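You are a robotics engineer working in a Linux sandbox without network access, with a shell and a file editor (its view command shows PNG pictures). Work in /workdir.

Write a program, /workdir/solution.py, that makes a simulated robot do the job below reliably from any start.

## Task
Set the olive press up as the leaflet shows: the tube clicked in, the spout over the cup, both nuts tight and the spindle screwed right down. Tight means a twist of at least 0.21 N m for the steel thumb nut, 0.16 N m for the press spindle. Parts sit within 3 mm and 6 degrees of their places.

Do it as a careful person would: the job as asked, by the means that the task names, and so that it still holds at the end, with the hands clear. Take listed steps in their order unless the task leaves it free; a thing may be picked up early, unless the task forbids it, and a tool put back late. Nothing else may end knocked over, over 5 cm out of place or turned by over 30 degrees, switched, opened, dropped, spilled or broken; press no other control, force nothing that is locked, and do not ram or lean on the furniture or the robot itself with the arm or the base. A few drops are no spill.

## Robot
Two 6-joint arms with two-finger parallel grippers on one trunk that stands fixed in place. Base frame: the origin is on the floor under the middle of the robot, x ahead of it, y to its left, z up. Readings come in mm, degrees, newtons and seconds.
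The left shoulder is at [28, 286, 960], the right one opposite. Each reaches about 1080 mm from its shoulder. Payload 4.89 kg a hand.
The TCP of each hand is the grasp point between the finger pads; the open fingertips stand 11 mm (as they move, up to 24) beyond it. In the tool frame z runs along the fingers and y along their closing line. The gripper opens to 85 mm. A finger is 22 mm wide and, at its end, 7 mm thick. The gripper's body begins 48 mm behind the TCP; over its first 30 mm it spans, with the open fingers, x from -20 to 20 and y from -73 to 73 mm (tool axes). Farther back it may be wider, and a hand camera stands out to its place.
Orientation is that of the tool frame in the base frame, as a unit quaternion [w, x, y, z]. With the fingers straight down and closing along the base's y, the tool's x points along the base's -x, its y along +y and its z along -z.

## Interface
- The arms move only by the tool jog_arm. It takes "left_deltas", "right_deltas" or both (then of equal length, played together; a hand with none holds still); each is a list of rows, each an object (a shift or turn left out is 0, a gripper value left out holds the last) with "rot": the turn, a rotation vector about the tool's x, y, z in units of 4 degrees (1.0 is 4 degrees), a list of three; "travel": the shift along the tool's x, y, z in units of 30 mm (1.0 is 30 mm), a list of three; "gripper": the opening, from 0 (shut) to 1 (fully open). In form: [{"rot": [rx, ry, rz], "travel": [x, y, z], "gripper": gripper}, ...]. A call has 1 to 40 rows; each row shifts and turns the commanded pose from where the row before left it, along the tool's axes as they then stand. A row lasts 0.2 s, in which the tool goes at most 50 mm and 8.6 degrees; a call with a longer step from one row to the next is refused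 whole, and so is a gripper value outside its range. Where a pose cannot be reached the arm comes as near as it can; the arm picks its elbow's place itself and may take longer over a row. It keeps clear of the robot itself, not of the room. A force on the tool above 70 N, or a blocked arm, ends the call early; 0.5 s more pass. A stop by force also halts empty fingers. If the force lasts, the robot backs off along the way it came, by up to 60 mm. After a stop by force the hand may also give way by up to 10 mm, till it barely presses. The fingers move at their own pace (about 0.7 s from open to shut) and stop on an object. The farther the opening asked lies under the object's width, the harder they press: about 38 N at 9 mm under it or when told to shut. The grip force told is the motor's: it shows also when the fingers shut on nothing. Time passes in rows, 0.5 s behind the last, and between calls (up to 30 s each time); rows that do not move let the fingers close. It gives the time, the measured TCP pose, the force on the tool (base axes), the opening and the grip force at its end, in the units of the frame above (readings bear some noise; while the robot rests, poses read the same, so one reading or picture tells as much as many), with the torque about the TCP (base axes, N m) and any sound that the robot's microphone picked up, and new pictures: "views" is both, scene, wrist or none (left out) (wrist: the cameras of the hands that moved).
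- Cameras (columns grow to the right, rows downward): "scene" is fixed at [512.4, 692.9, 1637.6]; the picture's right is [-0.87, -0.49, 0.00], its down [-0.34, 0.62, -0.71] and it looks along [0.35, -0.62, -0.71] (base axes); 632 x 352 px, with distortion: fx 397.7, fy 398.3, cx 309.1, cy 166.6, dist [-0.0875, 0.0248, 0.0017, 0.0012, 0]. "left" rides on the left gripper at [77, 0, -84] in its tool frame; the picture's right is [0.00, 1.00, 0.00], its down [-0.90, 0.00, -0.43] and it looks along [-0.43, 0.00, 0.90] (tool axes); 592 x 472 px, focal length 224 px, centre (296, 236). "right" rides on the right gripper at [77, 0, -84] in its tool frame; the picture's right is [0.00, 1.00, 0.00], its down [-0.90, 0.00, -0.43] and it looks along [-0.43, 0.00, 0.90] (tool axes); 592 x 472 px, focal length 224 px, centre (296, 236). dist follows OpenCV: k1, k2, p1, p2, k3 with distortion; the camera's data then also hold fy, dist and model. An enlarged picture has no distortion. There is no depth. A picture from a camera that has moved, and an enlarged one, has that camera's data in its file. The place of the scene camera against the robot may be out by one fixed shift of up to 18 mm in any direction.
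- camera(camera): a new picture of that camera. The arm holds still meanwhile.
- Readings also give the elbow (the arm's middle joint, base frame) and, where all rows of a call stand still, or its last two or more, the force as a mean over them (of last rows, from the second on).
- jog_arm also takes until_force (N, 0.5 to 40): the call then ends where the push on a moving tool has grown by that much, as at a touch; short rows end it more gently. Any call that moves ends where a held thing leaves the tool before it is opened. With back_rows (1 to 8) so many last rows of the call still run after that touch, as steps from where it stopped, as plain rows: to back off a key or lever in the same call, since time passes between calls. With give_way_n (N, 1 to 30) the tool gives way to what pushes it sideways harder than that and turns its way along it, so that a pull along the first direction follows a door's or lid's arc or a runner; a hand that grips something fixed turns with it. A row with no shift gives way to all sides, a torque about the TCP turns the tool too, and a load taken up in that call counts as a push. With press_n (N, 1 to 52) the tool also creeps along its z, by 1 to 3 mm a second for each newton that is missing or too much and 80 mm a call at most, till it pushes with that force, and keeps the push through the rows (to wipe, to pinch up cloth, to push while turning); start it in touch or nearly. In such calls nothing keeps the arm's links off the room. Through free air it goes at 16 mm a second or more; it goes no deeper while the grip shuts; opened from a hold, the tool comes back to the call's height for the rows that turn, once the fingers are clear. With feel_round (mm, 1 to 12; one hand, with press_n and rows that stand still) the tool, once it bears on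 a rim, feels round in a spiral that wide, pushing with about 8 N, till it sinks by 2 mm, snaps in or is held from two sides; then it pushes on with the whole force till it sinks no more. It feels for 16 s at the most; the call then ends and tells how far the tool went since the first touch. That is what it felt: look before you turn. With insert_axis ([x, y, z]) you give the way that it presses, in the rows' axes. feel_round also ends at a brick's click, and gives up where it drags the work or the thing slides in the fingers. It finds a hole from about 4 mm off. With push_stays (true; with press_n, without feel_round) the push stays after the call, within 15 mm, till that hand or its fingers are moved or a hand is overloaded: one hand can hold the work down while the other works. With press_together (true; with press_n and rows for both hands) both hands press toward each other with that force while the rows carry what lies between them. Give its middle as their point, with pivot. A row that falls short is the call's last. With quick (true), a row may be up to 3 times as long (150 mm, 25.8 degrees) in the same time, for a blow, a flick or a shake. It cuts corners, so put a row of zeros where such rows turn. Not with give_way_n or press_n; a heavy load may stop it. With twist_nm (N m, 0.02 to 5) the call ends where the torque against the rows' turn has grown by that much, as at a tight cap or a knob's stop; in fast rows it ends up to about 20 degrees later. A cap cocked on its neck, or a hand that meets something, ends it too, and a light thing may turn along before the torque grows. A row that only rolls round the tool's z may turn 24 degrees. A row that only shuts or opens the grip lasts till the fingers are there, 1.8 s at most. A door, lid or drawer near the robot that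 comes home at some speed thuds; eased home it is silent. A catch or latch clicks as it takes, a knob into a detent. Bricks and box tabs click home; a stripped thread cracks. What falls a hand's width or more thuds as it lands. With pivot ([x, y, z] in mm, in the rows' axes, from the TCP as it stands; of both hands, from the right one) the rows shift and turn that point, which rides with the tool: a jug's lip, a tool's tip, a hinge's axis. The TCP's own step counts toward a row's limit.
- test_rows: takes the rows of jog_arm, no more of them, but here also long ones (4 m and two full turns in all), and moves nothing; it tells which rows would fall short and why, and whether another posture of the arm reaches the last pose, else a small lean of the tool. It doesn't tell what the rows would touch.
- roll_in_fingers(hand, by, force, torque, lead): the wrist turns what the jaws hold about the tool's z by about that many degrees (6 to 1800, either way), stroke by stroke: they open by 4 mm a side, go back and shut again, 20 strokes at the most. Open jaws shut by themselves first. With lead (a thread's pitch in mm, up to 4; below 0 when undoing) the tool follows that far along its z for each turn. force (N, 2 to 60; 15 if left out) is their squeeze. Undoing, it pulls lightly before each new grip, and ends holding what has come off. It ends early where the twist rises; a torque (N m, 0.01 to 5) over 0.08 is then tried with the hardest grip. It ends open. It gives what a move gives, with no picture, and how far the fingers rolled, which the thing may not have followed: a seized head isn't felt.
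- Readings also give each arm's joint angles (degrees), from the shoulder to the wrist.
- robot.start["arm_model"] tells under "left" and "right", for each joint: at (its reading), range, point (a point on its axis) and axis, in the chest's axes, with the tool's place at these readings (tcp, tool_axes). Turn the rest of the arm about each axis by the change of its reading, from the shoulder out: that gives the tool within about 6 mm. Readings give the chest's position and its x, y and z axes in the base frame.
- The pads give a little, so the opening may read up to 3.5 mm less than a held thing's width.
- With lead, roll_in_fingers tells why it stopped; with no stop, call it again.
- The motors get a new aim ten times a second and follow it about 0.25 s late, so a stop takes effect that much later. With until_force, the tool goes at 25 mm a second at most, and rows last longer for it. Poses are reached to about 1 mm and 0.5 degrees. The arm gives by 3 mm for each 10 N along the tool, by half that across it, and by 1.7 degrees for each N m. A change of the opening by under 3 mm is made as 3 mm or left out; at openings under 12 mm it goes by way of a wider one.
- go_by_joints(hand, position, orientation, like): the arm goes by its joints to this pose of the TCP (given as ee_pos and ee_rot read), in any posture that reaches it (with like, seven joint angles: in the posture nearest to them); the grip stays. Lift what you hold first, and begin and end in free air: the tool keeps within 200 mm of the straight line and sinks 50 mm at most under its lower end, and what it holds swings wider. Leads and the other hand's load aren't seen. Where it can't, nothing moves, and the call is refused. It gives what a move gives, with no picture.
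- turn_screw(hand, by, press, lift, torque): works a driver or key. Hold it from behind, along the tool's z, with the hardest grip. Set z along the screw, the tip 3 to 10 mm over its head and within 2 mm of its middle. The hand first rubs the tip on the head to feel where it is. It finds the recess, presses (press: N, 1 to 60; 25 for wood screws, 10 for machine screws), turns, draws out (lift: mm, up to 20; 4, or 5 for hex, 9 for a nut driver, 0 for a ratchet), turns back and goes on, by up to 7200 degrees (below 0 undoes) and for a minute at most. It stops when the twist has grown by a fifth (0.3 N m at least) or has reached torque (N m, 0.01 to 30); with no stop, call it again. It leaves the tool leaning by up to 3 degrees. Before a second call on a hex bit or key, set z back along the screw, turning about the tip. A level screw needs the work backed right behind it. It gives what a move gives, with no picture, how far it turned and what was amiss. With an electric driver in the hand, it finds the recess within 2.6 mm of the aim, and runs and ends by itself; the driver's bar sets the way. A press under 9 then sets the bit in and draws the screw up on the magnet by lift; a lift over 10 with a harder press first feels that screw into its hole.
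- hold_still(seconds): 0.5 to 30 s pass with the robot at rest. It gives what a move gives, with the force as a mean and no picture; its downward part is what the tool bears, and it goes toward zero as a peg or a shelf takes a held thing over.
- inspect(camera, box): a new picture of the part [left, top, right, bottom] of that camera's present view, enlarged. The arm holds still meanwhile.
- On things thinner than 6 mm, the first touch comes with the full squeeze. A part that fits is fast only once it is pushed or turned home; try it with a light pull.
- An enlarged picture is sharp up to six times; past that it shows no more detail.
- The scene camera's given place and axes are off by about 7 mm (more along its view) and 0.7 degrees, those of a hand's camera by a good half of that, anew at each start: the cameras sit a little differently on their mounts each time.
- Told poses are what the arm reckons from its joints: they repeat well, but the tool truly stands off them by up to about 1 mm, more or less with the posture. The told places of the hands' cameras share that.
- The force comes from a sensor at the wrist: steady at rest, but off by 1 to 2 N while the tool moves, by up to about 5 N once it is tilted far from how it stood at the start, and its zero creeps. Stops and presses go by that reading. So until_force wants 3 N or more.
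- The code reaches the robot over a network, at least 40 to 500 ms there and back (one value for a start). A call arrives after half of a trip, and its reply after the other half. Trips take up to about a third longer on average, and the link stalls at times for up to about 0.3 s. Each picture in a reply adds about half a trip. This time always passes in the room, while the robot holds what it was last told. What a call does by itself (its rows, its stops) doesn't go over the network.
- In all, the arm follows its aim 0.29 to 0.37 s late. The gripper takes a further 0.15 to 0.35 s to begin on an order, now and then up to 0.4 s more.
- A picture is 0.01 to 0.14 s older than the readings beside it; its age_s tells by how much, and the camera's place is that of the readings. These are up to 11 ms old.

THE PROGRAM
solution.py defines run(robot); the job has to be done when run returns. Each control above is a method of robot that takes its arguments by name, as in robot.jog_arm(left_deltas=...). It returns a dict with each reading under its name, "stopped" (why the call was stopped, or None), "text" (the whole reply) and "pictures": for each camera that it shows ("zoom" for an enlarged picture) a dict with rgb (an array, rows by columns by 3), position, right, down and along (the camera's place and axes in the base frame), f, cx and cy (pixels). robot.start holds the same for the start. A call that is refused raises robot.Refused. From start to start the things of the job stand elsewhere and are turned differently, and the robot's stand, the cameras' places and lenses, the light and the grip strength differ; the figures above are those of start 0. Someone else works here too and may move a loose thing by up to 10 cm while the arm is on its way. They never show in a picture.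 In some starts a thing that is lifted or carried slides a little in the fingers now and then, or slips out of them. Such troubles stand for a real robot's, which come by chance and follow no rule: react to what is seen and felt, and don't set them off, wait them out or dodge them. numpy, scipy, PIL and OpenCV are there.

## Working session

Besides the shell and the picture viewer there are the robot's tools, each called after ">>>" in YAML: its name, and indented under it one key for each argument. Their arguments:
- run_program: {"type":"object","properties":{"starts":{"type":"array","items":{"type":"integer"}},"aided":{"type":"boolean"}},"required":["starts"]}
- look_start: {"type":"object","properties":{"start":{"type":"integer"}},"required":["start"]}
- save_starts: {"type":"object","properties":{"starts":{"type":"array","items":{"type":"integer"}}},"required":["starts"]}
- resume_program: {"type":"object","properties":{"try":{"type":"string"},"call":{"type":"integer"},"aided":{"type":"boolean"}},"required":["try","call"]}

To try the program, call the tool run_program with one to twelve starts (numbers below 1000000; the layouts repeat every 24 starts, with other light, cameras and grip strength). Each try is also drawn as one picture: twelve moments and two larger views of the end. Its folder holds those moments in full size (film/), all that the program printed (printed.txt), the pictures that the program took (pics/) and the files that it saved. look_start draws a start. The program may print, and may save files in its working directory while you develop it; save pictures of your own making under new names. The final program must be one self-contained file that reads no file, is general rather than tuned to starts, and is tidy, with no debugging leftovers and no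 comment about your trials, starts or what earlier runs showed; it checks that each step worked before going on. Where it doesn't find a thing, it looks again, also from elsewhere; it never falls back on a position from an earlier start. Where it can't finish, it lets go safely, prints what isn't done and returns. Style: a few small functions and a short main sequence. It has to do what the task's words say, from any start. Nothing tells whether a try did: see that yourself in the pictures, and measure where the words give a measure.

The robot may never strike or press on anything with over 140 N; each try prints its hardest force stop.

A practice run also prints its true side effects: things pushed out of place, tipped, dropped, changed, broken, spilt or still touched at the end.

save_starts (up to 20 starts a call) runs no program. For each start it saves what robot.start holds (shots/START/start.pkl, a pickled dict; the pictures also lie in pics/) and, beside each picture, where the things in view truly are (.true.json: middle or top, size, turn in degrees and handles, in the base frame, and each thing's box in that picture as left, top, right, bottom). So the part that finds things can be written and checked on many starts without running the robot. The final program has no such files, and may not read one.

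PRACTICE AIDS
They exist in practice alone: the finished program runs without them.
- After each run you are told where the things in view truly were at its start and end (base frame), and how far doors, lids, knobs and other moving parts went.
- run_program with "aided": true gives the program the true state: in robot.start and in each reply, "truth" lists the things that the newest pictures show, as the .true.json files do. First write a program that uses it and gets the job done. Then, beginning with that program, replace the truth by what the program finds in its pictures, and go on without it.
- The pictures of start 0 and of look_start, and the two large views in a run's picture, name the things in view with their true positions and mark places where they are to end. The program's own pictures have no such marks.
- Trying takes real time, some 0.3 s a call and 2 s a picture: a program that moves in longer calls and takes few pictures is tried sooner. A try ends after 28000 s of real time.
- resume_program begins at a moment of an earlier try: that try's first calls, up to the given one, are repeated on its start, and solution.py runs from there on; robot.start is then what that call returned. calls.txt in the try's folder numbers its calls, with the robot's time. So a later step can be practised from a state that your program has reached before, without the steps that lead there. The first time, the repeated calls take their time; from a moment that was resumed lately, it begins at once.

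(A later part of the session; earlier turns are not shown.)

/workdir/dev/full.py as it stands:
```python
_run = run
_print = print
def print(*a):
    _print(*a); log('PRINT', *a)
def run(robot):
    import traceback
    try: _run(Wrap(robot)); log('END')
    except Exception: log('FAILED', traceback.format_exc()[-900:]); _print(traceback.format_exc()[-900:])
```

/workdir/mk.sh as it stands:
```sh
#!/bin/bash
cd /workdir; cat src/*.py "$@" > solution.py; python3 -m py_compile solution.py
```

>>> run_program:
  starts: [96,97,98,99,100,101,102,103,104,105,106,107]

```text
start 96: the program ran to its end; ended at 2223 s after 1006 calls; force stops 0; side effects: none; picture: runs/038_start96/film.png
truly, at the start (base frame, mm): blue tasting cup middle [898.0, 396.0, 763.0], turned -112.0 degrees; spouted oil pan middle [830.0, 234.0, 752.0], turned -97.0 degrees; woven press mat middle [927.0, -250.0, 806.0], turned -16.0 degrees; woven press mat middle [913.0, -300.0, 806.0], turned -16.0 degrees; steel press disc middle [871.0, -450.0, 806.0], turned -16.0 degrees; woven press mat middle [899.0, -350.0, 806.0], turned -16.0 degrees; woven press mat middle [885.0, -400.0, 806.0], turned -16.0 degrees; wooden pressure block middle [708.0, -277.0, 758.0], turned -121.0 degrees; red cross beam middle [1030.0, 297.0, 752.0], turned 66.0 degrees; centre tube middle [692.0, 248.0, 751.0], turned 73.0 degrees; steel thumb nut middle [656.0, -437.0, 748.0], turned -103.0 degrees; steel thumb nut middle [723.0, -400.0, 748.0], turned -131.0 degrees; press spindle middle [727.0, -472.0, 781.0], turned -97.0 degrees; spindle block middle [727.0, -472.0, 755.0], turned -97.0 degrees
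truly, at the end (base frame, mm): blue tasting cup middle [753.0, -50.0, 777.0], turned -126.0 degrees; spouted oil pan middle [855.0, -49.0, 822.0], turned -92.0 degrees; woven press mat middle [868.0, -49.0, 853.0], turned -36.0 degrees; woven press mat middle [867.0, -50.0, 843.0], turned -5.0 degrees; steel press disc middle [868.0, -49.0, 836.0], turned 4.0 degrees; woven press mat middle [868.0, -50.0, 829.0], turned 2.0 degrees; woven press mat middle [867.0, -50.0, 819.0], turned -3.0 degrees; wooden pressure block middle [870.0, -49.0, 876.0], turned -111.0 degrees; red cross beam middle [869.0, -50.0, 916.0], turned -90.0 degrees; centre tube middle [869.0, -49.0, 845.0], turned 146.0 degrees; steel thumb nut middle [870.0, 55.0, 936.0], turned -85.0 degrees; steel thumb nut middle [870.0, -155.0, 936.0], turned -28.0 degrees; press spindle middle [869.0, -50.0, 932.0], turned -89.0 degrees; spindle block middle [727.0, -472.0, 755.0], turned -97.0 degrees; mat rack middle [899.0, -350.0, 761.0], turned -106.0 degrees
The press is set up.

start 97: the program ran to its end; ended at 2450 s after 1206 calls; force stops 0; side effects: none; picture: runs/038_start97/film.png
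truly, at the start (base frame, mm): blue tasting cup middle [796.0, 456.0, 763.0], turned 71.0 degrees; spouted oil pan middle [726.0, 211.0, 752.0], turned -81.0 degrees; woven press mat middle [933.0, -246.0, 806.0], turned -5.0 degrees; woven press mat middle [928.0, -297.0, 806.0], turned -5.0 degrees; steel press disc middle [914.0, -453.0, 806.0], turned -5.0 degrees; woven press mat middle [923.0, -349.0, 806.0], turned -5.0 degrees; woven press mat middle [919.0, -401.0, 806.0], turned -5.0 degrees; wooden pressure block middle [713.0, -242.0, 758.0], turned -143.0 degrees; red cross beam middle [977.0, 360.0, 752.0], turned -155.0 degrees; centre tube middle [696.0, 414.0, 751.0], turned 80.0 degrees; steel thumb nut middle [679.0, -410.0, 748.0], turned 164.0 degrees; steel thumb nut middle [755.0, -359.0, 748.0], turned -71.0 degrees; press spindle middle [774.0, -566.0, 757.0], turned -114.0 degrees
truly, at the end (base frame, mm): blue tasting cup middle [754.0, -50.0, 777.0], turned 61.0 degrees; spouted oil pan middle [855.0, -49.0, 822.0], turned -90.0 degrees; woven press mat middle [868.0, -49.0, 853.0], turned 64.0 degrees; woven press mat middle [867.0, -49.0, 843.0], turned -5.0 degrees; steel press disc middle [868.0, -50.0, 836.0], turned 5.0 degrees; woven press mat middle [868.0, -50.0, 819.0], turned 3.0 degrees; woven press mat middle [868.0, -49.0, 829.0], turned 3.0 degrees; wooden pressure block middle [868.0, -49.0, 876.0], turned 177.0 degrees; red cross beam middle [870.0, -50.0, 916.0], turned 90.0 degrees; centre tube middle [869.0, -49.0, 845.0], turned 142.0 degrees; steel thumb nut middle [870.0, 55.0, 936.0], turned -177.0 degrees; steel thumb nut middle [870.0, -155.0, 936.0], turned -56.0 degrees; press spindle middle [870.0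, -50.0, 932.0], turned 151.0 degrees; spindle block middle [750.0, -462.0, 755.0], turned -90.0 degrees
The press is set up.

start 98: the program ran to its end; ended at 2219 s after 1114 calls; force stops 0; side effects: none; picture: runs/038_start98/film.png
truly, at the start (base frame, mm): blue tasting cup middle [851.0, 450.0, 763.0], turned -118.0 degrees; spouted oil pan middle [719.0, 306.0, 752.0], turned -80.0 degrees; woven press mat middle [916.0, -132.0, 806.0], turned 5.0 degrees; woven press mat middle [921.0, -184.0, 806.0], turned 5.0 degrees; steel press disc middle [936.0, -339.0, 806.0], turned 5.0 degrees; woven press mat middle [926.0, -236.0, 806.0], turned 5.0 degrees; woven press mat middle [931.0, -288.0, 806.0], turned 5.0 degrees; wooden pressure block middle [659.0, -138.0, 758.0], turned -17.0 degrees; red cross beam middle [990.0, 434.0, 752.0], turned 90.0 degrees; centre tube middle [735.0, 498.0, 751.0], turned -74.0 degrees; steel thumb nut middle [646.0, -257.0, 748.0], turned 146.0 degrees; steel thumb nut middle [779.0, -250.0, 748.0], turned 120.0 degrees; press spindle middle [721.0, -377.0, 776.0], turned 80.0 degrees; spindle block middle [685.0, -370.0, 755.0], turned -108.0 degrees; mat rack middle [926.0, -236.0, 761.0], turned -85.0 degrees
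truly, at the end (base frame, mm): blue tasting cup middle [754.0, 50.0, 777.0], turned -138.0 degrees; spouted oil pan middle [856.0, 51.0, 822.0], turned -90.0 degrees; woven press mat middle [869.0, 51.0, 853.0], turned 55.0 degrees; woven press mat middle [868.0, 51.0, 843.0], turned -16.0 degrees; steel press disc middle [868.0, 50.0, 836.0], turned -5.0 degrees; woven press mat middle [868.0, 50.0, 819.0], turned 8.0 degrees; woven press mat middle [869.0, 51.0, 829.0], turned 55.0 degrees; wooden pressure block middle [870.0, 50.0, 876.0], turned -17.0 degrees; red cross beam middle [870.0, 50.0, 916.0], turned -90.0 degrees; centre tube middle [870.0, 51.0, 845.0], turned -141.0 degrees; steel thumb nut middle [870.0, 155.0, 936.0], turned 163.0 degrees; steel thumb nut middle [870.0, -55.0, 936.0], turned 134.0 degrees; press spindle middle [870.0, 50.0, 932.0], turned 90.0 degrees; spindle block middle [685.0, -370.0, 755.0], turned -108.0 degrees
Mishap: the fingers missed the tube.
The press is set up.

start 99: the program ran to its end; ended at 1976 s after 917 calls; force stops 0; side effects: none; picture: runs/038_start99/film.png
truly, at the start (base frame, mm): blue tasting cup middle [832.0, 429.0, 763.0], turned 1.0 degrees; spouted oil pan middle [752.0, 218.0, 752.0], turned -77.0 degrees; woven press mat middle [896.0, -235.0, 806.0], turned 10.0 degrees; woven press mat middle [905.0, -286.0, 806.0], turned 10.0 degrees; steel press disc middle [932.0, -440.0, 806.0], turned 10.0 degrees; woven press mat middle [914.0, -338.0, 806.0], turned 10.0 degrees; woven press mat middle [923.0, -389.0, 806.0], turned 10.0 degrees; wooden pressure block middle [678.0, -253.0, 758.0], turned 53.0 degrees; red cross beam middle [977.0, 328.0, 752.0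], turned -119.0 degrees; centre tube middle [709.0, 405.0, 751.0], turned -148.0 degrees; steel thumb nut middle [700.0, -392.0, 748.0], turned 0.0 degrees; steel thumb nut middle [796.0, -314.0, 748.0], turned -106.0 degrees; press spindle middle [768.0, -559.0, 757.0], turned 95.0 degrees
truly, at the end (base frame, mm): blue tasting cup middle [753.0, -50.0, 777.0], turned -9.0 degrees; spouted oil pan middle [856.0, -49.0, 822.0], turned -90.0 degrees; woven press mat middle [869.0, -50.0, 829.0], turned 56.0 degrees; woven press mat middle [868.0, -50.0, 819.0], turned 0.0 degrees; steel press disc middle [868.0, -50.0, 836.0], turned 56.0 degrees; woven press mat middle [869.0, -50.0, 853.0], turned -5.0 degrees; woven press mat middle [869.0, -50.0, 843.0], turned 45.0 degrees; wooden pressure block middle [870.0, -50.0, 876.0], turned 63.0 degrees; red cross beam middle [871.0, -50.0, 916.0], turned 90.0 degrees; centre tube middle [870.0, -49.0, 845.0], turned 149.0 degrees; steel thumb nut middle [870.0, 55.0, 936.0], turned 28.0 degrees; steel thumb nut middle [870.0, -155.0, 936.0], turned -99.0 degrees; press spindle middle [871.0, -50.0, 932.0], turned 89.0 degrees; spindle block middle [750.0, -462.0, 755.0], turned -90.0 degrees; mat rack middle [914.0, -338.0, 761.0], turned -80.0 degrees
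The press is set up.

start 100: the program ran to its end; ended at 2683 s after 1180 calls; force stops 0; side effects: none; picture: runs/038_start100/film.png
truly, at the start (base frame, mm): blue tasting cup middle [805.0, 431.0, 763.0], turned -49.0 degrees; spouted oil pan middle [730.0, 237.0, 752.0], turned 29.0 degrees; woven press mat middle [916.0, -229.0, 806.0], turned -7.0 degrees; woven press mat middle [910.0, -281.0, 806.0], turned -7.0 degrees; steel press disc middle [890.0, -435.0, 806.0], turned -7.0 degrees; woven press mat middle [903.0, -332.0, 806.0], turned -7.0 degrees; woven press mat middle [896.0, -384.0, 806.0], turned -7.0 degrees; wooden pressure block middle [743.0, -237.0, 758.0], turned -89.0 degrees; red cross beam middle [1051.0, 363.0, 752.0], turned -95.0 degrees; centre tube middle [704.0, 456.0, 751.0], turned -61.0 degrees; steel thumb nut middle [657.0, -368.0, 748.0], turned 69.0 degrees; steel thumb nut middle [640.0, -287.0, 748.0], turned 94.0 degrees; press spindle middle [789.0, -511.0, 757.0], turned -87.0 degrees; spindle block middle [750.0, -412.0, 755.0], turned -90.0 degrees
truly, at the end (base frame, mm): blue tasting cup middle [754.0, 0.0, 777.0], turned -69.0 degrees; spouted oil pan middle [856.0, 0.0, 822.0], turned -89.0 degrees; woven press mat middle [871.0, 0.0, 853.0], turned -14.0 degrees; woven press mat middle [869.0, -1.0, 843.0], turned 72.0 degrees; steel press disc middle [869.0, -1.0, 836.0], turned 3.0 degrees; woven press mat middle [869.0, -1.0, 829.0], turned 54.0 degrees; woven press mat middle [868.0, -1.0, 819.0], turned 58.0 degrees; wooden pressure block middle [871.0, 1.0, 876.0], turned -69.0 degrees; red cross beam middle [870.0, -1.0, 916.0], turned 90.0 degrees; centre tube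 middle [870.0, 0.0, 845.0], turned 172.0 degrees; steel thumb nut middle [870.0, 105.0, 936.0], turned 97.0 degrees; steel thumb nut middle [870.0, -105.0, 936.0], turned 99.0 degrees; press spindle middle [870.0, -1.0, 932.0], turned 91.0 degrees; spindle block middle [750.0, -412.0, 755.0], turned -90.0 degrees
Mishap: the pan would not go into its place.
Mishap: the fingers missed the pan.
Mishap: the right arm did not get through (stopped in row 5 (right hand): the held thing left the tool; the commanded pose is now the measured one).
Mishap: the right arm did not get through (stopped in row 5 (right hand): the held thing left the tool; the commanded pose is now the measured one).
The press is set up.

start 101: the program ran to its end; ended at 2000 s after 913 calls; force stops 0; side effects: none; picture: runs/038_start101/film.png
truly, at the start (base frame, mm): blue tasting cup middle [823.0, 451.0, 763.0], turned -91.0 degrees; spouted oil pan middle [758.0, 275.0, 752.0], turned 84.0 degrees; woven press mat middle [933.0, -233.0, 806.0], turned 0.0 degrees; woven press mat middle [933.0, -285.0, 806.0], turned 0.0 degrees; steel press disc middle [932.0, -441.0, 806.0], turned 0.0 degrees; woven press mat middle [933.0, -337.0, 806.0], turned 0.0 degrees; woven press mat middle [932.0, -389.0, 806.0], turned 0.0 degrees; wooden pressure block middle [780.0, -222.0, 758.0], turned -84.0 degrees; red cross beam middle [923.0, 354.0, 752.0], turned 85.0 degrees; centre tube middle [738.0, 464.0, 751.0], turned -15.0 degrees; steel thumb nut middle [654.0, -344.0, 748.0], turned 178.0 degrees; steel thumb nut middle [790.0, -323.0, 748.0], turned 89.0 degrees; press spindle middle [806.0, -532.0, 757.0], turned -121.0 degrees
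truly, at the end (base frame, mm): blue tasting cup middle [753.0, -1.0, 777.0], turned -111.0 degrees; spouted oil pan middle [856.0, 0.0, 822.0], turned -90.0 degrees; woven press mat middle [869.0, -1.0, 853.0], turned -16.0 degrees; woven press mat middle [869.0, -1.0, 843.0], turned 56.0 degrees; steel press disc middle [869.0, -2.0, 836.0], turned -5.0 degrees; woven press mat middle [870.0, -2.0, 829.0], turned 6.0 degrees; woven press mat middle [869.0, -1.0, 819.0], turned 5.0 degrees; wooden pressure block middle [870.0, 0.0, 876.0], turned -74.0 degrees; red cross beam middle [871.0, 0.0, 916.0], turned -90.0 degrees; centre tube middle [871.0, 0.0, 845.0], turned 146.0 degrees; steel thumb nut middle [870.0, 105.0, 936.0], turned -149.0 degrees; steel thumb nut middle [870.0, -105.0, 936.0], turned 143.0 degrees; press spindle middle [871.0, 0.0, 932.0], turned 94.0 degrees; spindle block middle [750.0, -412.0, 755.0], turned -90.0 degrees
Mishap: the cup is no longer where it was.
The press is set up.

start 102: the program ran to its end; ended at 2254 s after 967 calls; force stops 0; side effects: none; picture: runs/038_start102/film.png
truly, at the start (base frame, mm): blue tasting cup middle [747.0, 442.0, 763.0], turned -171.0 degrees; spouted oil pan middle [737.0, 251.0, 752.0], turned -86.0 degrees; woven press mat middle [906.0, -206.0, 806.0], turned 2.0 degrees; woven press mat middle [908.0, -257.0, 806.0], turned 2.0 degrees; steel press disc middle [915.0, -413.0, 806.0], turned 2.0 degrees; woven press mat middle [911.0, -309.0, 806.0], turned 2.0 degrees; woven press mat middle [913.0, -361.0, 806.0], turned 2.0 degrees; wooden pressure block middle [716.0, -201.0, 758.0], turned -42.0 degrees; red cross beam middle [987.0, 388.0, 752.0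], turned 33.0 degrees; centre tube middle [642.0, 380.0, 751.0], turned -21.0 degrees; steel thumb nut middle [721.0, -330.0, 748.0], turned 65.0 degrees; steel thumb nut middle [786.0, -340.0, 748.0], turned 71.0 degrees; press spindle middle [795.0, -465.0, 757.0], turned -1.0 degrees
truly, at the end (base frame, mm): blue tasting cup middle [754.0, 0.0, 777.0], turned 179.0 degrees; spouted oil pan middle [856.0, 0.0, 822.0], turned -90.0 degrees; woven press mat middle [868.0, 0.0, 853.0], turned -15.0 degrees; woven press mat middle [869.0, 0.0, 843.0], turned 46.0 degrees; steel press disc middle [869.0, -1.0, 836.0], turned 4.0 degrees; woven press mat middle [868.0, -1.0, 819.0], turned 60.0 degrees; woven press mat middle [869.0, -1.0, 829.0], turned 56.0 degrees; wooden pressure block middle [871.0, 0.0, 876.0], turned -32.0 degrees; red cross beam middle [869.0, 1.0, 916.0], turned -90.0 degrees; centre tube middle [870.0, 0.0, 845.0], turned 149.0 degrees; steel thumb nut middle [870.0, 105.0, 936.0], turned 119.0 degrees; steel thumb nut middle [870.0, -105.0, 936.0], turned -133.0 degrees; press spindle middle [869.0, 1.0, 932.0], turned 90.0 degrees; spindle block middle [750.0, -412.0, 755.0], turned -90.0 degrees
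The press is set up.

start 103: the program ran to its end; ended at 1974 s after 969 calls; force stops 0; side effects: none; picture: runs/038_start103/film.png
truly, at the start (base frame, mm): blue tasting cup middle [751.0, 337.0, 763.0], turned 70.0 degrees; spouted oil pan middle [809.0, 148.0, 752.0], turned -89.0 degrees; woven press mat middle [952.0, -291.0, 806.0], turned 1.0 degrees; woven press mat middle [953.0, -343.0, 806.0], turned 1.0 degrees; steel press disc middle [955.0, -499.0, 806.0], turned 1.0 degrees; woven press mat middle [953.0, -395.0, 806.0], turned 1.0 degrees; woven press mat middle [954.0, -447.0, 806.0], turned 1.0 degrees; wooden pressure block middle [688.0, -330.0, 758.0], turned -68.0 degrees; red cross beam middle [1020.0, 251.0, 752.0], turned -128.0 degrees; centre tube middle [667.0, 224.0, 751.0], turned 113.0 degrees; steel thumb nut middle [677.0, -505.0, 748.0], turned -82.0 degrees; steel thumb nut middle [800.0, -308.0, 748.0], turned -68.0 degrees; press spindle middle [892.0, -605.0, 757.0], turned 56.0 degrees
truly, at the end (base frame, mm): blue tasting cup middle [754.0, -101.0, 777.0], turned 73.0 degrees; spouted oil pan middle [856.0, -100.0, 822.0], turned -89.0 degrees; woven press mat middle [869.0, -100.0, 853.0], turned -16.0 degrees; woven press mat middle [869.0, -101.0, 829.0], turned -6.0 degrees; steel press disc middle [869.0, -101.0, 836.0], turned 67.0 degrees; woven press mat middle [869.0, -101.0, 819.0], turned -5.0 degrees; woven press mat middle [869.0, -100.0, 843.0], turned -7.0 degrees; wooden pressure block middle [872.0, -99.0, 876.0], turned -58.0 degrees; red cross beam middle [870.0, -100.0, 916.0], turned 90.0 degrees; centre tube middle [871.0, -100.0, 845.0], turned 174.0 degrees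; steel thumb nut middle [870.0, 5.0, 936.0], turned -63.0 degrees; steel thumb nut middle [870.0, -205.0, 936.0], turned -67.0 degrees; press spindle middle [870.0, -100.0, 932.0], turned 95.0 degrees; spindle block middle [750.0, -512.0, 755.0], turned -90.0 degrees
Mishap: the left arm did not get through (stopped in row 12 (left hand): the held thing left the tool; the commanded pose is now the measured one).
The press is set up.

start 104: the program ran to its end; ended at 2439 s after 1065 calls; force stops 0; side effects: none; picture: runs/038_start104/film.png
truly, at the start (base frame, mm): blue tasting cup middle [926.0, 401.0, 763.0], turned -28.0 degrees; spouted oil pan middle [788.0, 182.0, 752.0], turned 33.0 degrees; woven press mat middle [910.0, -283.0, 806.0], turned 2.0 degrees; woven press mat middle [912.0, -335.0, 806.0], turned 2.0 degrees; steel press disc middle [919.0, -491.0, 806.0], turned 2.0 degrees; woven press mat middle [915.0, -387.0, 806.0], turned 2.0 degrees; woven press mat middle [917.0, -439.0, 806.0], turned 2.0 degrees; wooden pressure block middle [752.0, -267.0, 758.0], turned -171.0 degrees; red cross beam middle [1021.0, 125.0, 752.0], turned -65.0 degrees; centre tube middle [787.0, 438.0, 751.0], turned 67.0 degrees; steel thumb nut middle [691.0, -385.0, 748.0], turned 115.0 degrees; steel thumb nut middle [806.0, -387.0, 748.0], turned 74.0 degrees; press spindle middle [716.0, -482.0, 757.0], turned 33.0 degrees
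truly, at the end (base frame, mm): blue tasting cup middle [802.0, -50.0, 777.0], turned -48.0 degrees; spouted oil pan middle [905.0, -49.0, 822.0], turned -90.0 degrees; woven press mat middle [918.0, -49.0, 853.0], turned -5.0 degrees; woven press mat middle [918.0, -50.0, 829.0], turned 6.0 degrees; steel press disc middle [918.0, -49.0, 836.0], turned 54.0 degrees; woven press mat middle [918.0, -50.0, 819.0], turned 52.0 degrees; woven press mat middle [918.0, -50.0, 843.0], turned -6.0 degrees; wooden pressure block middle [920.0, -50.0, 876.0], turned -151.0 degrees; red cross beam middle [919.0, -51.0, 916.0], turned -90.0 degrees; centre tube middle [920.0, -49.0, 845.0], turned 172.0 degrees; steel thumb nut middle [920.0, 55.0, 936.0], turned 135.0 degrees; steel thumb nut middle [920.0, -155.0, 936.0], turned 40.0 degrees; press spindle middle [919.0, -51.0, 932.0], turned 40.0 degrees; spindle block middle [759.0, -454.0, 755.0], turned -84.0 degrees; mat rack middle [914.0, -388.0, 761.0], turned -88.0 degrees
Mishap: the pan would not go into its place.
The press is set up.

start 105: the program ran to its end; ended at 2424 s after 1086 calls; force stops 0; side effects: none; picture: runs/038_start105/film.png
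truly, at the start (base frame, mm): blue tasting cup middle [915.0, 458.0, 763.0], turned 124.0 degrees; spouted oil pan middle [718.0, 236.0, 752.0], turned 13.0 degrees; woven press mat middle [927.0, -224.0, 806.0], turned 5.0 degrees; woven press mat middle [932.0, -276.0, 806.0], turned 5.0 degrees; steel press disc middle [947.0, -431.0, 806.0], turned 5.0 degrees; woven press mat middle [937.0, -328.0, 806.0], turned 5.0 degrees; woven press mat middle [942.0, -380.0, 806.0], turned 5.0 degrees; wooden pressure block middle [728.0, -269.0, 758.0], turned 133.0 degrees; red cross beam middle [1018.0, 303.0, 752.0], turned 136.0 degrees; centre tube middle [692.0, 410.0, 751.0], turned -107.0 degrees; steel thumb nut middle [669.0, -398.0, 748.0], turned -119.0 degrees; steel thumb nut middle [748.0, -395.0, 748.0], turned 62.0 degrees; press spindle middle [840.0, -559.0, 757.0], turned -8.0 degrees; spindle block middle [750.0, -462.0, 755.0], turned -90.0 degrees
truly, at the end (base frame, mm): blue tasting cup middle [752.0, -50.0, 777.0], turned 137.0 degrees; spouted oil pan middle [856.0, -49.0, 822.0], turned -90.0 degrees; woven press mat middle [869.0, -50.0, 853.0], turned -15.0 degrees; woven press mat middle [869.0, -50.0, 829.0], turned 56.0 degrees; steel press disc middle [870.0, -50.0, 836.0], turned 7.0 degrees; woven press mat middle [869.0, -50.0, 819.0], turned 58.0 degrees; woven press mat middle [869.0, -50.0, 843.0], turned -15.0 degrees; wooden pressure block middle [870.0, -49.0, 876.0], turned 143.0 degrees; red cross beam middle [871.0, -50.0, 916.0], turned 90.0 degrees; centre tube middle [871.0, -49.0, 845.0], turned 147.0 degrees; steel thumb nut middle [870.0, 55.0, 936.0], turned -97.0 degrees; steel thumb nut middle [870.0, -155.0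, 936.0], turned 158.0 degrees; press spindle middle [871.0, -50.0, 932.0], turned 97.0 degrees; spindle block middle [750.0, -462.0, 755.0], turned -90.0 degrees
The press is set up.

start 106: the program ran to its end; ended at 2221 s after 941 calls; force stops 0; side effects: none; picture: runs/038_start106/film.png
truly, at the start (base frame, mm): blue tasting cup middle [839.0, 324.0, 763.0], turned 126.0 degrees; spouted oil pan middle [735.0, 153.0, 752.0], turned -80.0 degrees; woven press mat middle [939.0, -331.0, 806.0], turned -11.0 degrees; woven press mat middle [930.0, -383.0, 806.0], turned -11.0 degrees; steel press disc middle [901.0, -536.0, 806.0], turned -11.0 degrees; woven press mat middle [920.0, -434.0, 806.0], turned -11.0 degrees; woven press mat middle [910.0, -485.0, 806.0], turned -11.0 degrees; wooden pressure block middle [656.0, -328.0, 758.0], turned 35.0 degrees; red cross beam middle [972.0, 232.0, 752.0], turned 99.0 degrees; centre tube middle [762.0, 424.0, 751.0], turned 75.0 degrees; steel thumb nut middle [665.0, -491.0, 748.0], turned -102.0 degrees; steel thumb nut middle [784.0, -367.0, 748.0], turned 3.0 degrees; press spindle middle [779.0, -498.0, 781.0], turned -90.0 degrees
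truly, at the end (base frame, mm): blue tasting cup middle [753.0, -100.0, 777.0], turned 126.0 degrees; spouted oil pan middle [856.0, -100.0, 822.0], turned -90.0 degrees; woven press mat middle [869.0, -101.0, 853.0], turned -16.0 degrees; woven press mat middle [869.0, -101.0, 819.0], turned 2.0 degrees; steel press disc middle [869.0, -101.0, 836.0], turned 5.0 degrees; woven press mat middle [869.0, -101.0, 829.0], turned 5.0 degrees; woven press mat middle [869.0, -101.0, 843.0], turned -5.0 degrees; wooden pressure block middle [871.0, -100.0, 876.0], turned 45.0 degrees; red cross beam middle [870.0, -100.0, 916.0], turned 90.0 degrees; centre tube middle [870.0, -100.0, 845.0], turned 146.0 degrees; steel thumb nut middle [870.0, 5.0, 936.0], turned -70.0 degrees; steel thumb nut middle [870.0, -205.0, 936.0], turned 16.0 degrees; press spindle middle [870.0, -100.0, 932.0], turned -91.0 degrees; spindle block middle [779.0, -498.0, 755.0], turned -90.0 degrees
The press is set up.

start 107: the program ran to its end; ended at 2194 s after 1023 calls; force stops 0; side effects: none; picture: runs/038_start107/film.png
truly, at the start (base frame, mm): blue tasting cup middle [849.0, 457.0, 763.0], turned 171.0 degrees; spouted oil pan middle [775.0, 272.0, 752.0], turned -97.0 degrees; woven press mat middle [955.0, -221.0, 806.0], turned -16.0 degrees; woven press mat middle [941.0, -271.0, 806.0], turned -16.0 degrees; steel press disc middle [900.0, -421.0, 806.0], turned -16.0 degrees; woven press mat middle [928.0, -321.0, 806.0], turned -16.0 degrees; woven press mat middle [914.0, -371.0, 806.0], turned -16.0 degrees; wooden pressure block middle [698.0, -217.0, 758.0], turned 177.0 degrees; red cross beam middle [969.0, 320.0, 752.0], turned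 102.0 degrees; centre tube middle [766.0, 441.0, 751.0], turned -135.0 degrees; steel thumb nut middle [656.0, -389.0, 748.0], turned 76.0 degrees; steel thumb nut middle [723.0, -338.0, 748.0], turned -44.0 degrees; press spindle middle [703.0, -503.0, 757.0], turned 58.0 degrees; spindle block middle [750.0, -412.0, 755.0], turned -90.0 degrees
truly, at the end (base frame, mm): blue tasting cup middle [753.0, 0.0, 777.0], turned 161.0 degrees; spouted oil pan middle [856.0, -1.0, 822.0], turned -91.0 degrees; woven press mat middle [871.0, -1.0, 843.0], turned -23.0 degrees; woven press mat middle [869.0, -2.0, 853.0], turned -14.0 degrees; steel press disc middle [869.0, -2.0, 836.0], turned 5.0 degrees; woven press mat middle [869.0, -2.0, 829.0], turned 5.0 degrees; woven press mat middle [869.0, -1.0, 819.0], turned 4.0 degrees; wooden pressure block middle [871.0, 0.0, 876.0], turned -173.0 degrees; red cross beam middle [869.0, 1.0, 916.0], turned 90.0 degrees; centre tube middle [871.0, -1.0, 845.0], turned 145.0 degrees; steel thumb nut middle [870.0, 105.0, 936.0], turned 90.0 degrees; steel thumb nut middle [870.0, -105.0, 936.0], turned 19.0 degrees; press spindle middle [869.0, 1.0, 932.0], turned 151.0 degrees; spindle block middle [750.0, -412.0, 755.0], turned -90.0 degrees
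Mishap: the left arm did not get through (stopped in row 11 (left hand): the held thing left the tool; the commanded pose is now the measured one).
Mishap: the fingers missed the nut.
Mishap: the right arm did not get through (stopped in row 7 (right hand): the held thing left the tool; the commanded pose is now the measured one).
The press is set up.
```

```bash
cd /workdir && cp solution.py old/solution_038.py && ls runs/038_start104 runs/038_start104/film; ls runs/038_start104/pics | wc -l; tail -25 runs/038_start104/calls.txt | cut -c1-200
```

```text
runs/038_start104:
calls.txt
film
film.png
pics
printed.txt
solution.py

runs/038_start104/film:
00_0s.png
01_49s.png
02_132s.png
03_226s.png
04_380s.png
05_599s.png
06_824s.png
07_1190s.png
08_1392s.png
09_1723s.png
10_2022s.png
11_2439s.png
310
1041 2381.2 s jog_arm
1042 2385.2 s jog_arm
1043 2386.7 s jog_arm
1044 2390.6 s jog_arm
1045 2392.0 s jog_arm
1046 2396.1 s jog_arm
1047 2398.4 s jog_arm
1048 2406.1 s jog_arm
1049 2407.9 s jog_arm
1050 2412.0 s jog_arm
1051 2413.7 s jog_arm
1052 2418.8 s jog_arm
1053 2420.2 s jog_arm
1054 2423.3 s jog_arm
1055 2425.1 s jog_arm
1056 2426.2 s jog_arm
1057 2427.2 s jog_arm
1058 2428.7 s jog_arm
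1059 2430.1 s jog_arm
1060 2432.6 s jog_arm
1061 2435.6 s jog_arm
1062 2437.2 s jog_arm
1063 2438.7 s jog_arm
1064 2438.9 s inspect
1065 2439.3 s inspect
```

View /workdir/runs/038_start104/film.png

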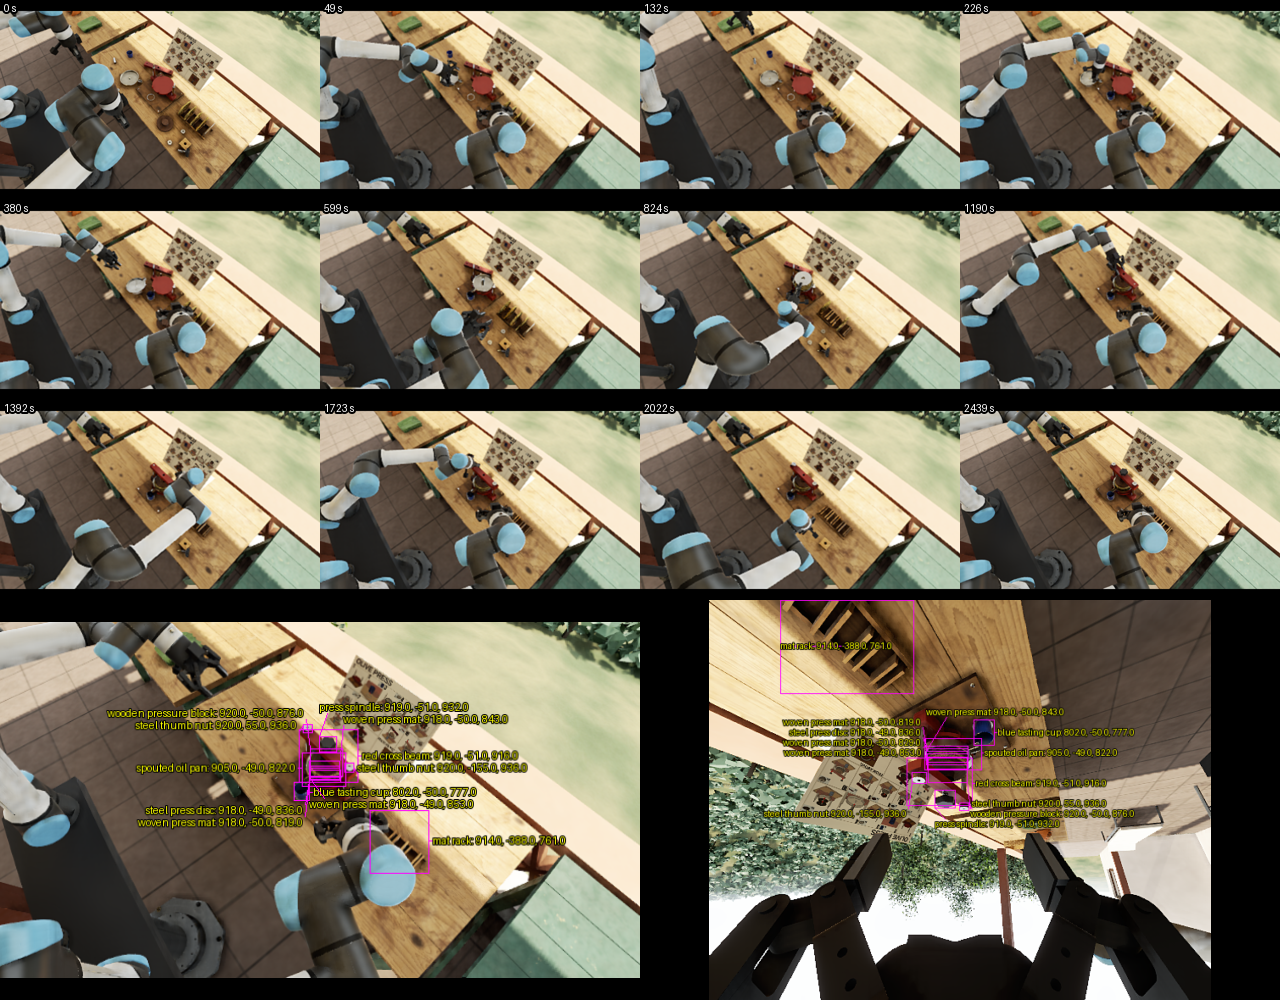

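```bash
cd /workdir && ./mk.sh dev/harness.py dev/full.py && echo ok
```

```text
ok
```

>>> run_program:
  starts: [100,104]
  aided: true

```text
start 100: the program ran to its end; ended at 2306 s after 1057 calls; force stops 0; side effects: none; picture: runs/039_start100/film.png
truly, at the start (base frame, mm): blue tasting cup middle [805.0, 431.0, 763.0], turned -49.0 degrees; spouted oil pan middle [730.0, 237.0, 752.0], turned 29.0 degrees; woven press mat middle [916.0, -229.0, 806.0], turned -7.0 degrees; woven press mat middle [910.0, -281.0, 806.0], turned -7.0 degrees; steel press disc middle [890.0, -435.0, 806.0], turned -7.0 degrees; woven press mat middle [903.0, -332.0, 806.0], turned -7.0 degrees; woven press mat middle [896.0, -384.0, 806.0], turned -7.0 degrees; wooden pressure block middle [743.0, -237.0, 758.0], turned -89.0 degrees; red cross beam middle [1051.0, 363.0, 752.0], turned -95.0 degrees; centre tube middle [704.0, 456.0, 751.0], turned -61.0 degrees; steel thumb nut middle [657.0, -368.0, 748.0], turned 69.0 degrees; steel thumb nut middle [640.0, -287.0, 748.0], turned 94.0 degrees; press spindle middle [789.0, -511.0, 757.0], turned -87.0 degrees; spindle block middle [750.0, -412.0, 755.0], turned -90.0 degrees
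truly, at the end (base frame, mm): blue tasting cup middle [754.0, 0.0, 777.0], turned -68.0 degrees; spouted oil pan middle [856.0, 0.0, 822.0], turned -89.0 degrees; woven press mat middle [869.0, 0.0, 829.0], turned 65.0 degrees; woven press mat middle [868.0, -1.0, 819.0], turned 53.0 degrees; steel press disc middle [869.0, -1.0, 836.0], turned 5.0 degrees; woven press mat middle [869.0, -1.0, 843.0], turned 53.0 degrees; woven press mat middle [869.0, -1.0, 853.0], turned -5.0 degrees; wooden pressure block middle [870.0, 0.0, 876.0], turned -65.0 degrees; red cross beam middle [870.0, -1.0, 916.0], turned 90.0 degrees; centre tube middle [870.0, 0.0, 845.0], turned 173.0 degrees; steel thumb nut middle [870.0, -105.0, 936.0], turned 83.0 degrees; steel thumb nut middle [870.0, 105.0, 936.0], turned 113.0 degrees; press spindle middle [870.0, -1.0, 932.0], turned 81.0 degrees; spindle block middle [750.0, -412.0, 755.0], turned -90.0 degrees
Mishap: the pan would not go into its place.
Mishap: the beam is no longer where it was.
The press is set up.

start 104: the program ran to its end; ended at 2281 s after 1023 calls; force stops 0; side effects: none; picture: runs/039_start104/film.png
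truly, at the start (base frame, mm): blue tasting cup middle [926.0, 401.0, 763.0], turned -28.0 degrees; spouted oil pan middle [788.0, 182.0, 752.0], turned 33.0 degrees; woven press mat middle [910.0, -283.0, 806.0], turned 2.0 degrees; woven press mat middle [912.0, -335.0, 806.0], turned 2.0 degrees; steel press disc middle [919.0, -491.0, 806.0], turned 2.0 degrees; woven press mat middle [915.0, -387.0, 806.0], turned 2.0 degrees; woven press mat middle [917.0, -439.0, 806.0], turned 2.0 degrees; wooden pressure block middle [752.0, -267.0, 758.0], turned -171.0 degrees; red cross beam middle [1021.0, 125.0, 752.0], turned -65.0 degrees; centre tube middle [787.0, 438.0, 751.0], turned 67.0 degrees; steel thumb nut middle [691.0, -385.0, 748.0], turned 115.0 degrees; steel thumb nut middle [806.0, -387.0, 748.0], turned 74.0 degrees; press spindle middle [716.0, -482.0, 757.0], turned 33.0 degrees
truly, at the end (base frame, mm): blue tasting cup middle [802.0, -50.0, 777.0], turned -49.0 degrees; spouted oil pan middle [905.0, -51.0, 822.0], turned -88.0 degrees; woven press mat middle [921.0, -51.0, 853.0], turned -1.0 degrees; woven press mat middle [919.0, -52.0, 829.0], turned 55.0 degrees; steel press disc middle [920.0, -52.0, 836.0], turned 7.0 degrees; woven press mat middle [918.0, -52.0, 819.0], turned 53.0 degrees; woven press mat middle [920.0, -52.0, 843.0], turned 6.0 degrees; wooden pressure block middle [919.0, -51.0, 876.0], turned -150.0 degrees; red cross beam middle [919.0, -51.0, 916.0], turned -90.0 degrees; centre tube middle [920.0, -50.0, 845.0], turned 172.0 degrees; steel thumb nut middle [920.0, 55.0, 936.0], turned 130.0 degrees; steel thumb nut middle [920.0, -155.0, 936.0], turned 40.0 degrees; press spindle middle [919.0, -51.0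, 932.0], turned 34.0 degrees; spindle block middle [758.0, -455.0, 755.0], turned -86.0 degrees; mat rack middle [915.0, -389.0, 761.0], turned -87.0 degrees
The press is set up.
```

```bash
cd /workdir && for s in 100 104; do sed -n '/STATE 1cup/,/STATE 2pan/p' runs/039_start$s/log.txt | cut -c1-200; echo; grep -E "stroke|step" runs/039_start$s/log.txt | tail -14 | cut -c1-120; echo; done
```

```text
[76 152s] STATE 1cup
[82 159s] round left beam [1052.  367.] 0.93; pan [728. 244.] 0.29; tube [704. 460.] 0.21;
[83 159s] closer pan [723.15 252.28 740.  ] 0.52
[83 159s] plan pan left plan_move 84.36 [  9.  40.  94. 134.  90. -22.] [  15.   58.   47.  105.   90. -135.]
[87 174s] seen pan [ 0.33  1.26  0.01 -0.01  0.   11.86] 0.70
[94 186s] grip pan 4.40 [ 0.9 -0.6  0.5]
[99 198s] hold pan [14.94 -0.66  0.82  1.   -0.54  9.65] 0.67
[99 198s] PRINT Mishap: the pan would not go into its place.
[99 198s] TROUBLE the pan would not go into its place [(856, 6, 852, -100, 1)]
[107 221s]    down 24 [-0.31 -0.1  23.42] [ 0.5  0.  -0.4]
[108 222s]    down 21 [-0.11 -0.1  21.22] [-0.2  0.1  0.6]
[109 224s]    down 18 [-0.11 -0.3  18.22] [ 0.1 -0.3 -0.1]
[110 225s]    down 15 [-0.11 -0.6  15.02] [0.6 0.  0.5]
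[111 227s]    down 12 [-0.01  0.1  12.02] [0.2 0.2 0.3]
[112 228s]    down 9 [-0.11 -0.1   8.82] [0.1 0.5 0.3]
[113 229s]    down 6 [ 0.09 -0.2   5.62] [0.1 0.3 0.7]
[114 231s]    down 3 [ 0.19 -0.2   3.42] [0.3 0.2 0.9]
[115 232s]    down 0 [ 0.09 -0.4   0.42] [0.5 0.3 0.8]
[116 234s]    down -3 [ 0.69  0.2  -0.48] [ 0.  -1.   5.8]
[117 234s] lower [ 0.49  0.2  -0.38] [ 0.  -1.   5.8] [0.37 0.22]
[119 239s] STATE stray119
[127 250s] round right nut [ 641. -286.] 0.60; mat [ 916. -227.] 0.57; mat [ 910. -276.] 0.52; mat [ 897. -330.] 0.51; spindle [ 788. -508.] 0.50; nut [ 658. -366.] 0.50; mat [ 889. -380.] 0.48; block
[131 267s] round left beam [1053.  367.] 0.93; pan [731. 248.] 0.42; tube [705. 459.] 0.37;
[140 288s] stray pan 73 [731.24 247.67 752.  ] -> [729.84 246.96 751.97] [-0. -0.  1.] 0.91 [(733, 241, 752, 41, 0)]
[140 288s] plan pan left plan_move 81.85 [  9.  41.  92. 133.  90. -10.] [  15.   58.   47.  105.   90. -135.]
[149 324s] grip pan 3.60 [-2.1 -0.3  0.5]
[154 336s] hold pan [ 2.22 -1.57  0.51  0.88  0.67  2.52] 0.71
[159 348s]    down 9 [-0.37 -0.27  9.29] [ 0.4 -1.   0.6]
[160 349s]    down 6 [ 0.83 -0.47  5.99] [ 0.2 -0.8  0.2]
[161 350s]    down 3 [ 0.43 -1.37  2.69] [ 0.7 -0.9  0.4]
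[162 352s]    down 0 [ 0.23 -1.17  0.39] [ 0.3 -0.6  0.4]
[163 353s]    down -3 [ 0.23 -1.07 -1.11] [ 0.9 -0.7  5.6]
[164 354s] lower [ 0.23 -1.07 -1.11] [ 0.9 -0.7  5.6] [ 0.27 -0.55]
[171 366s] sits pan [-1.13 -0.02 -0.28 -0.07 -0.01  1.07] 0.78 [(855, 1, 822, -89, 0)]
[171 366s] STATE 2pan

[1015 2193s] stroke 120.00 False 0.04 4.00 [-3.3 -0.2 -3.1] [(870, -1, 936, 90, 0)]
[1019 2207s] stroke 119.78 False 0.00 3.34 [-3.8 -0.5 -3.5] [(870, -1, 935, -29, 0)]
[1023 2220s] stroke 120.06 False 0.05 2.67 [-3.6 -0.5 -3.5] [(870, -1, 934, -150, 0)]
[1027 2234s] stroke 120.14 False 0.06 2.00 [-2.9  0.3 -3.2] [(870, -1, 934, 90, 0)]
[1031 2249s] stroke 119.94 False 0.06 1.34 [-2.4  0.  -3.2] [(870, -1, 933, -29, 0)]
[1035 2262s] stroke 119.92 False 0.05 0.67 [-3.5 -0.3 -3.1] [(870, -1, 932, -149, 0)]
[1039 2280s] stroke 119.41 False 0.24 0.01 [-2.5  0.  -3. ] [(870, -1, 932, 91, 0)]
[1043 2286s] stroke 4.27 True -0.30 -0.05 [-2.9 -0.2 -3.5] [(870, -1, 932, 86, 0)]
[1045 2288s]     step -0.03
[1046 2289s]     step 0.26
[1047 2290s]     step 0.31
[1048 2291s]     step 0.27
[1049 2292s]     step 0.46
[1051 2296s] stroke 8.85 True 0.47 -0.10 [-2.4  0.3 -3.3] [(870, -1, 932, 81, 0)]

[74 164s] STATE 1cup
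[74 164s] aim off [ 0.32  1.99 -0.3   0.12  0.1  -0.09]
[80 171s] round left beam [1021.  125.] 0.74; pan [785. 185.] 0.51; tube [788. 438.] 0.48;
[81 171s] closer pan [779.56 193.57 740.  ] 0.8655628
[81 171s] plan pan left plan_move 72.57 [ 14.  59.  52.  92.  94. -12.] [  22.   64.   40.  117.  106. -129.]
[85 191s] seen pan [ 0.5  -0.33  0.   -0.   -0.   17.81] 0.64
[92 205s] grip pan 4.40 [-0.8  0.2 -0.1]
[97 216s] hold pan [ 28.42   7.78  22.61 -10.06   1.88  30.25] 0.41
[99 216s] hold pan [17.05  5.17 27.15 -7.34 -1.81 19.76] 0.45
[106 264s]    down 9 [-0.39  0.42  8.42] [ 0.7 -0.4 -0.1]
[107 265s]    down 6 [0.11 0.12 6.12] [ 0.1 -0.5  0.4]
[108 267s]    down 3 [-0.29 -0.08  3.32] [0.3 0.2 0.1]
[109 268s]    down 0 [ 0.41 -0.18  0.12] [0.2 0.1 0.9]
[110 270s]    down -3 [ 0.21  0.12 -2.68] [0.7 0.1 1.2]
[111 271s]    down -6 [ 0.61  0.32 -5.58] [2.7 1.  1.6]
[111 271s] lower [ 0.61  0.32 -5.58] [2.7 1.  1.6] [0.78 0.08]
[118 282s] sits pan [-1.16 -1.12 -0.1  -0.01  0.03  1.96] 0.90 [(905, -51, 822, -88, 0)]
[118 282s] STATE 2pan

[987 2195s] stroke 89.86 False 0.03 2.50 [-1.2  0.6  0.2] [(919, -51, 934, 133, 0)]
[991 2207s] stroke 90.15 False 0.08 2.00 [-0.3  0.6  0.7] [(919, -51, 934, 44, 0)]
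[995 2219s] stroke 90.11 False 0.07 1.50 [-1.2  1.8  0.8] [(919, -51, 933, -46, 0)]
[999 2232s] stroke 89.89 False 0.17 1.00 [-0.7  0.9  0.7] [(919, -51, 933, -136, 0)]
[1003 2246s] stroke 89.97 False -0.01 0.50 [-0.7  1.2  0.3] [(919, -51, 932, 133, 0)]
[1007 2260s] stroke 87.43 True -0.22 0.01 [-0.8  1.3  0.2] [(919, -51, 932, 47, 0)]
[1009 2263s]     step 0.21
[1010 2264s]     step 0.27
[1011 2265s]     step 0.19
[1012 2266s]     step 0.29
[1013 2267s]     step 0.29
[1014 2268s]     step 0.29
[1015 2269s]     step 0.39
[1017 2272s] stroke 12.34 True 0.38 -0.06 [-0.7  0.7  0. ] [(919, -51, 932, 34, 0)]
```

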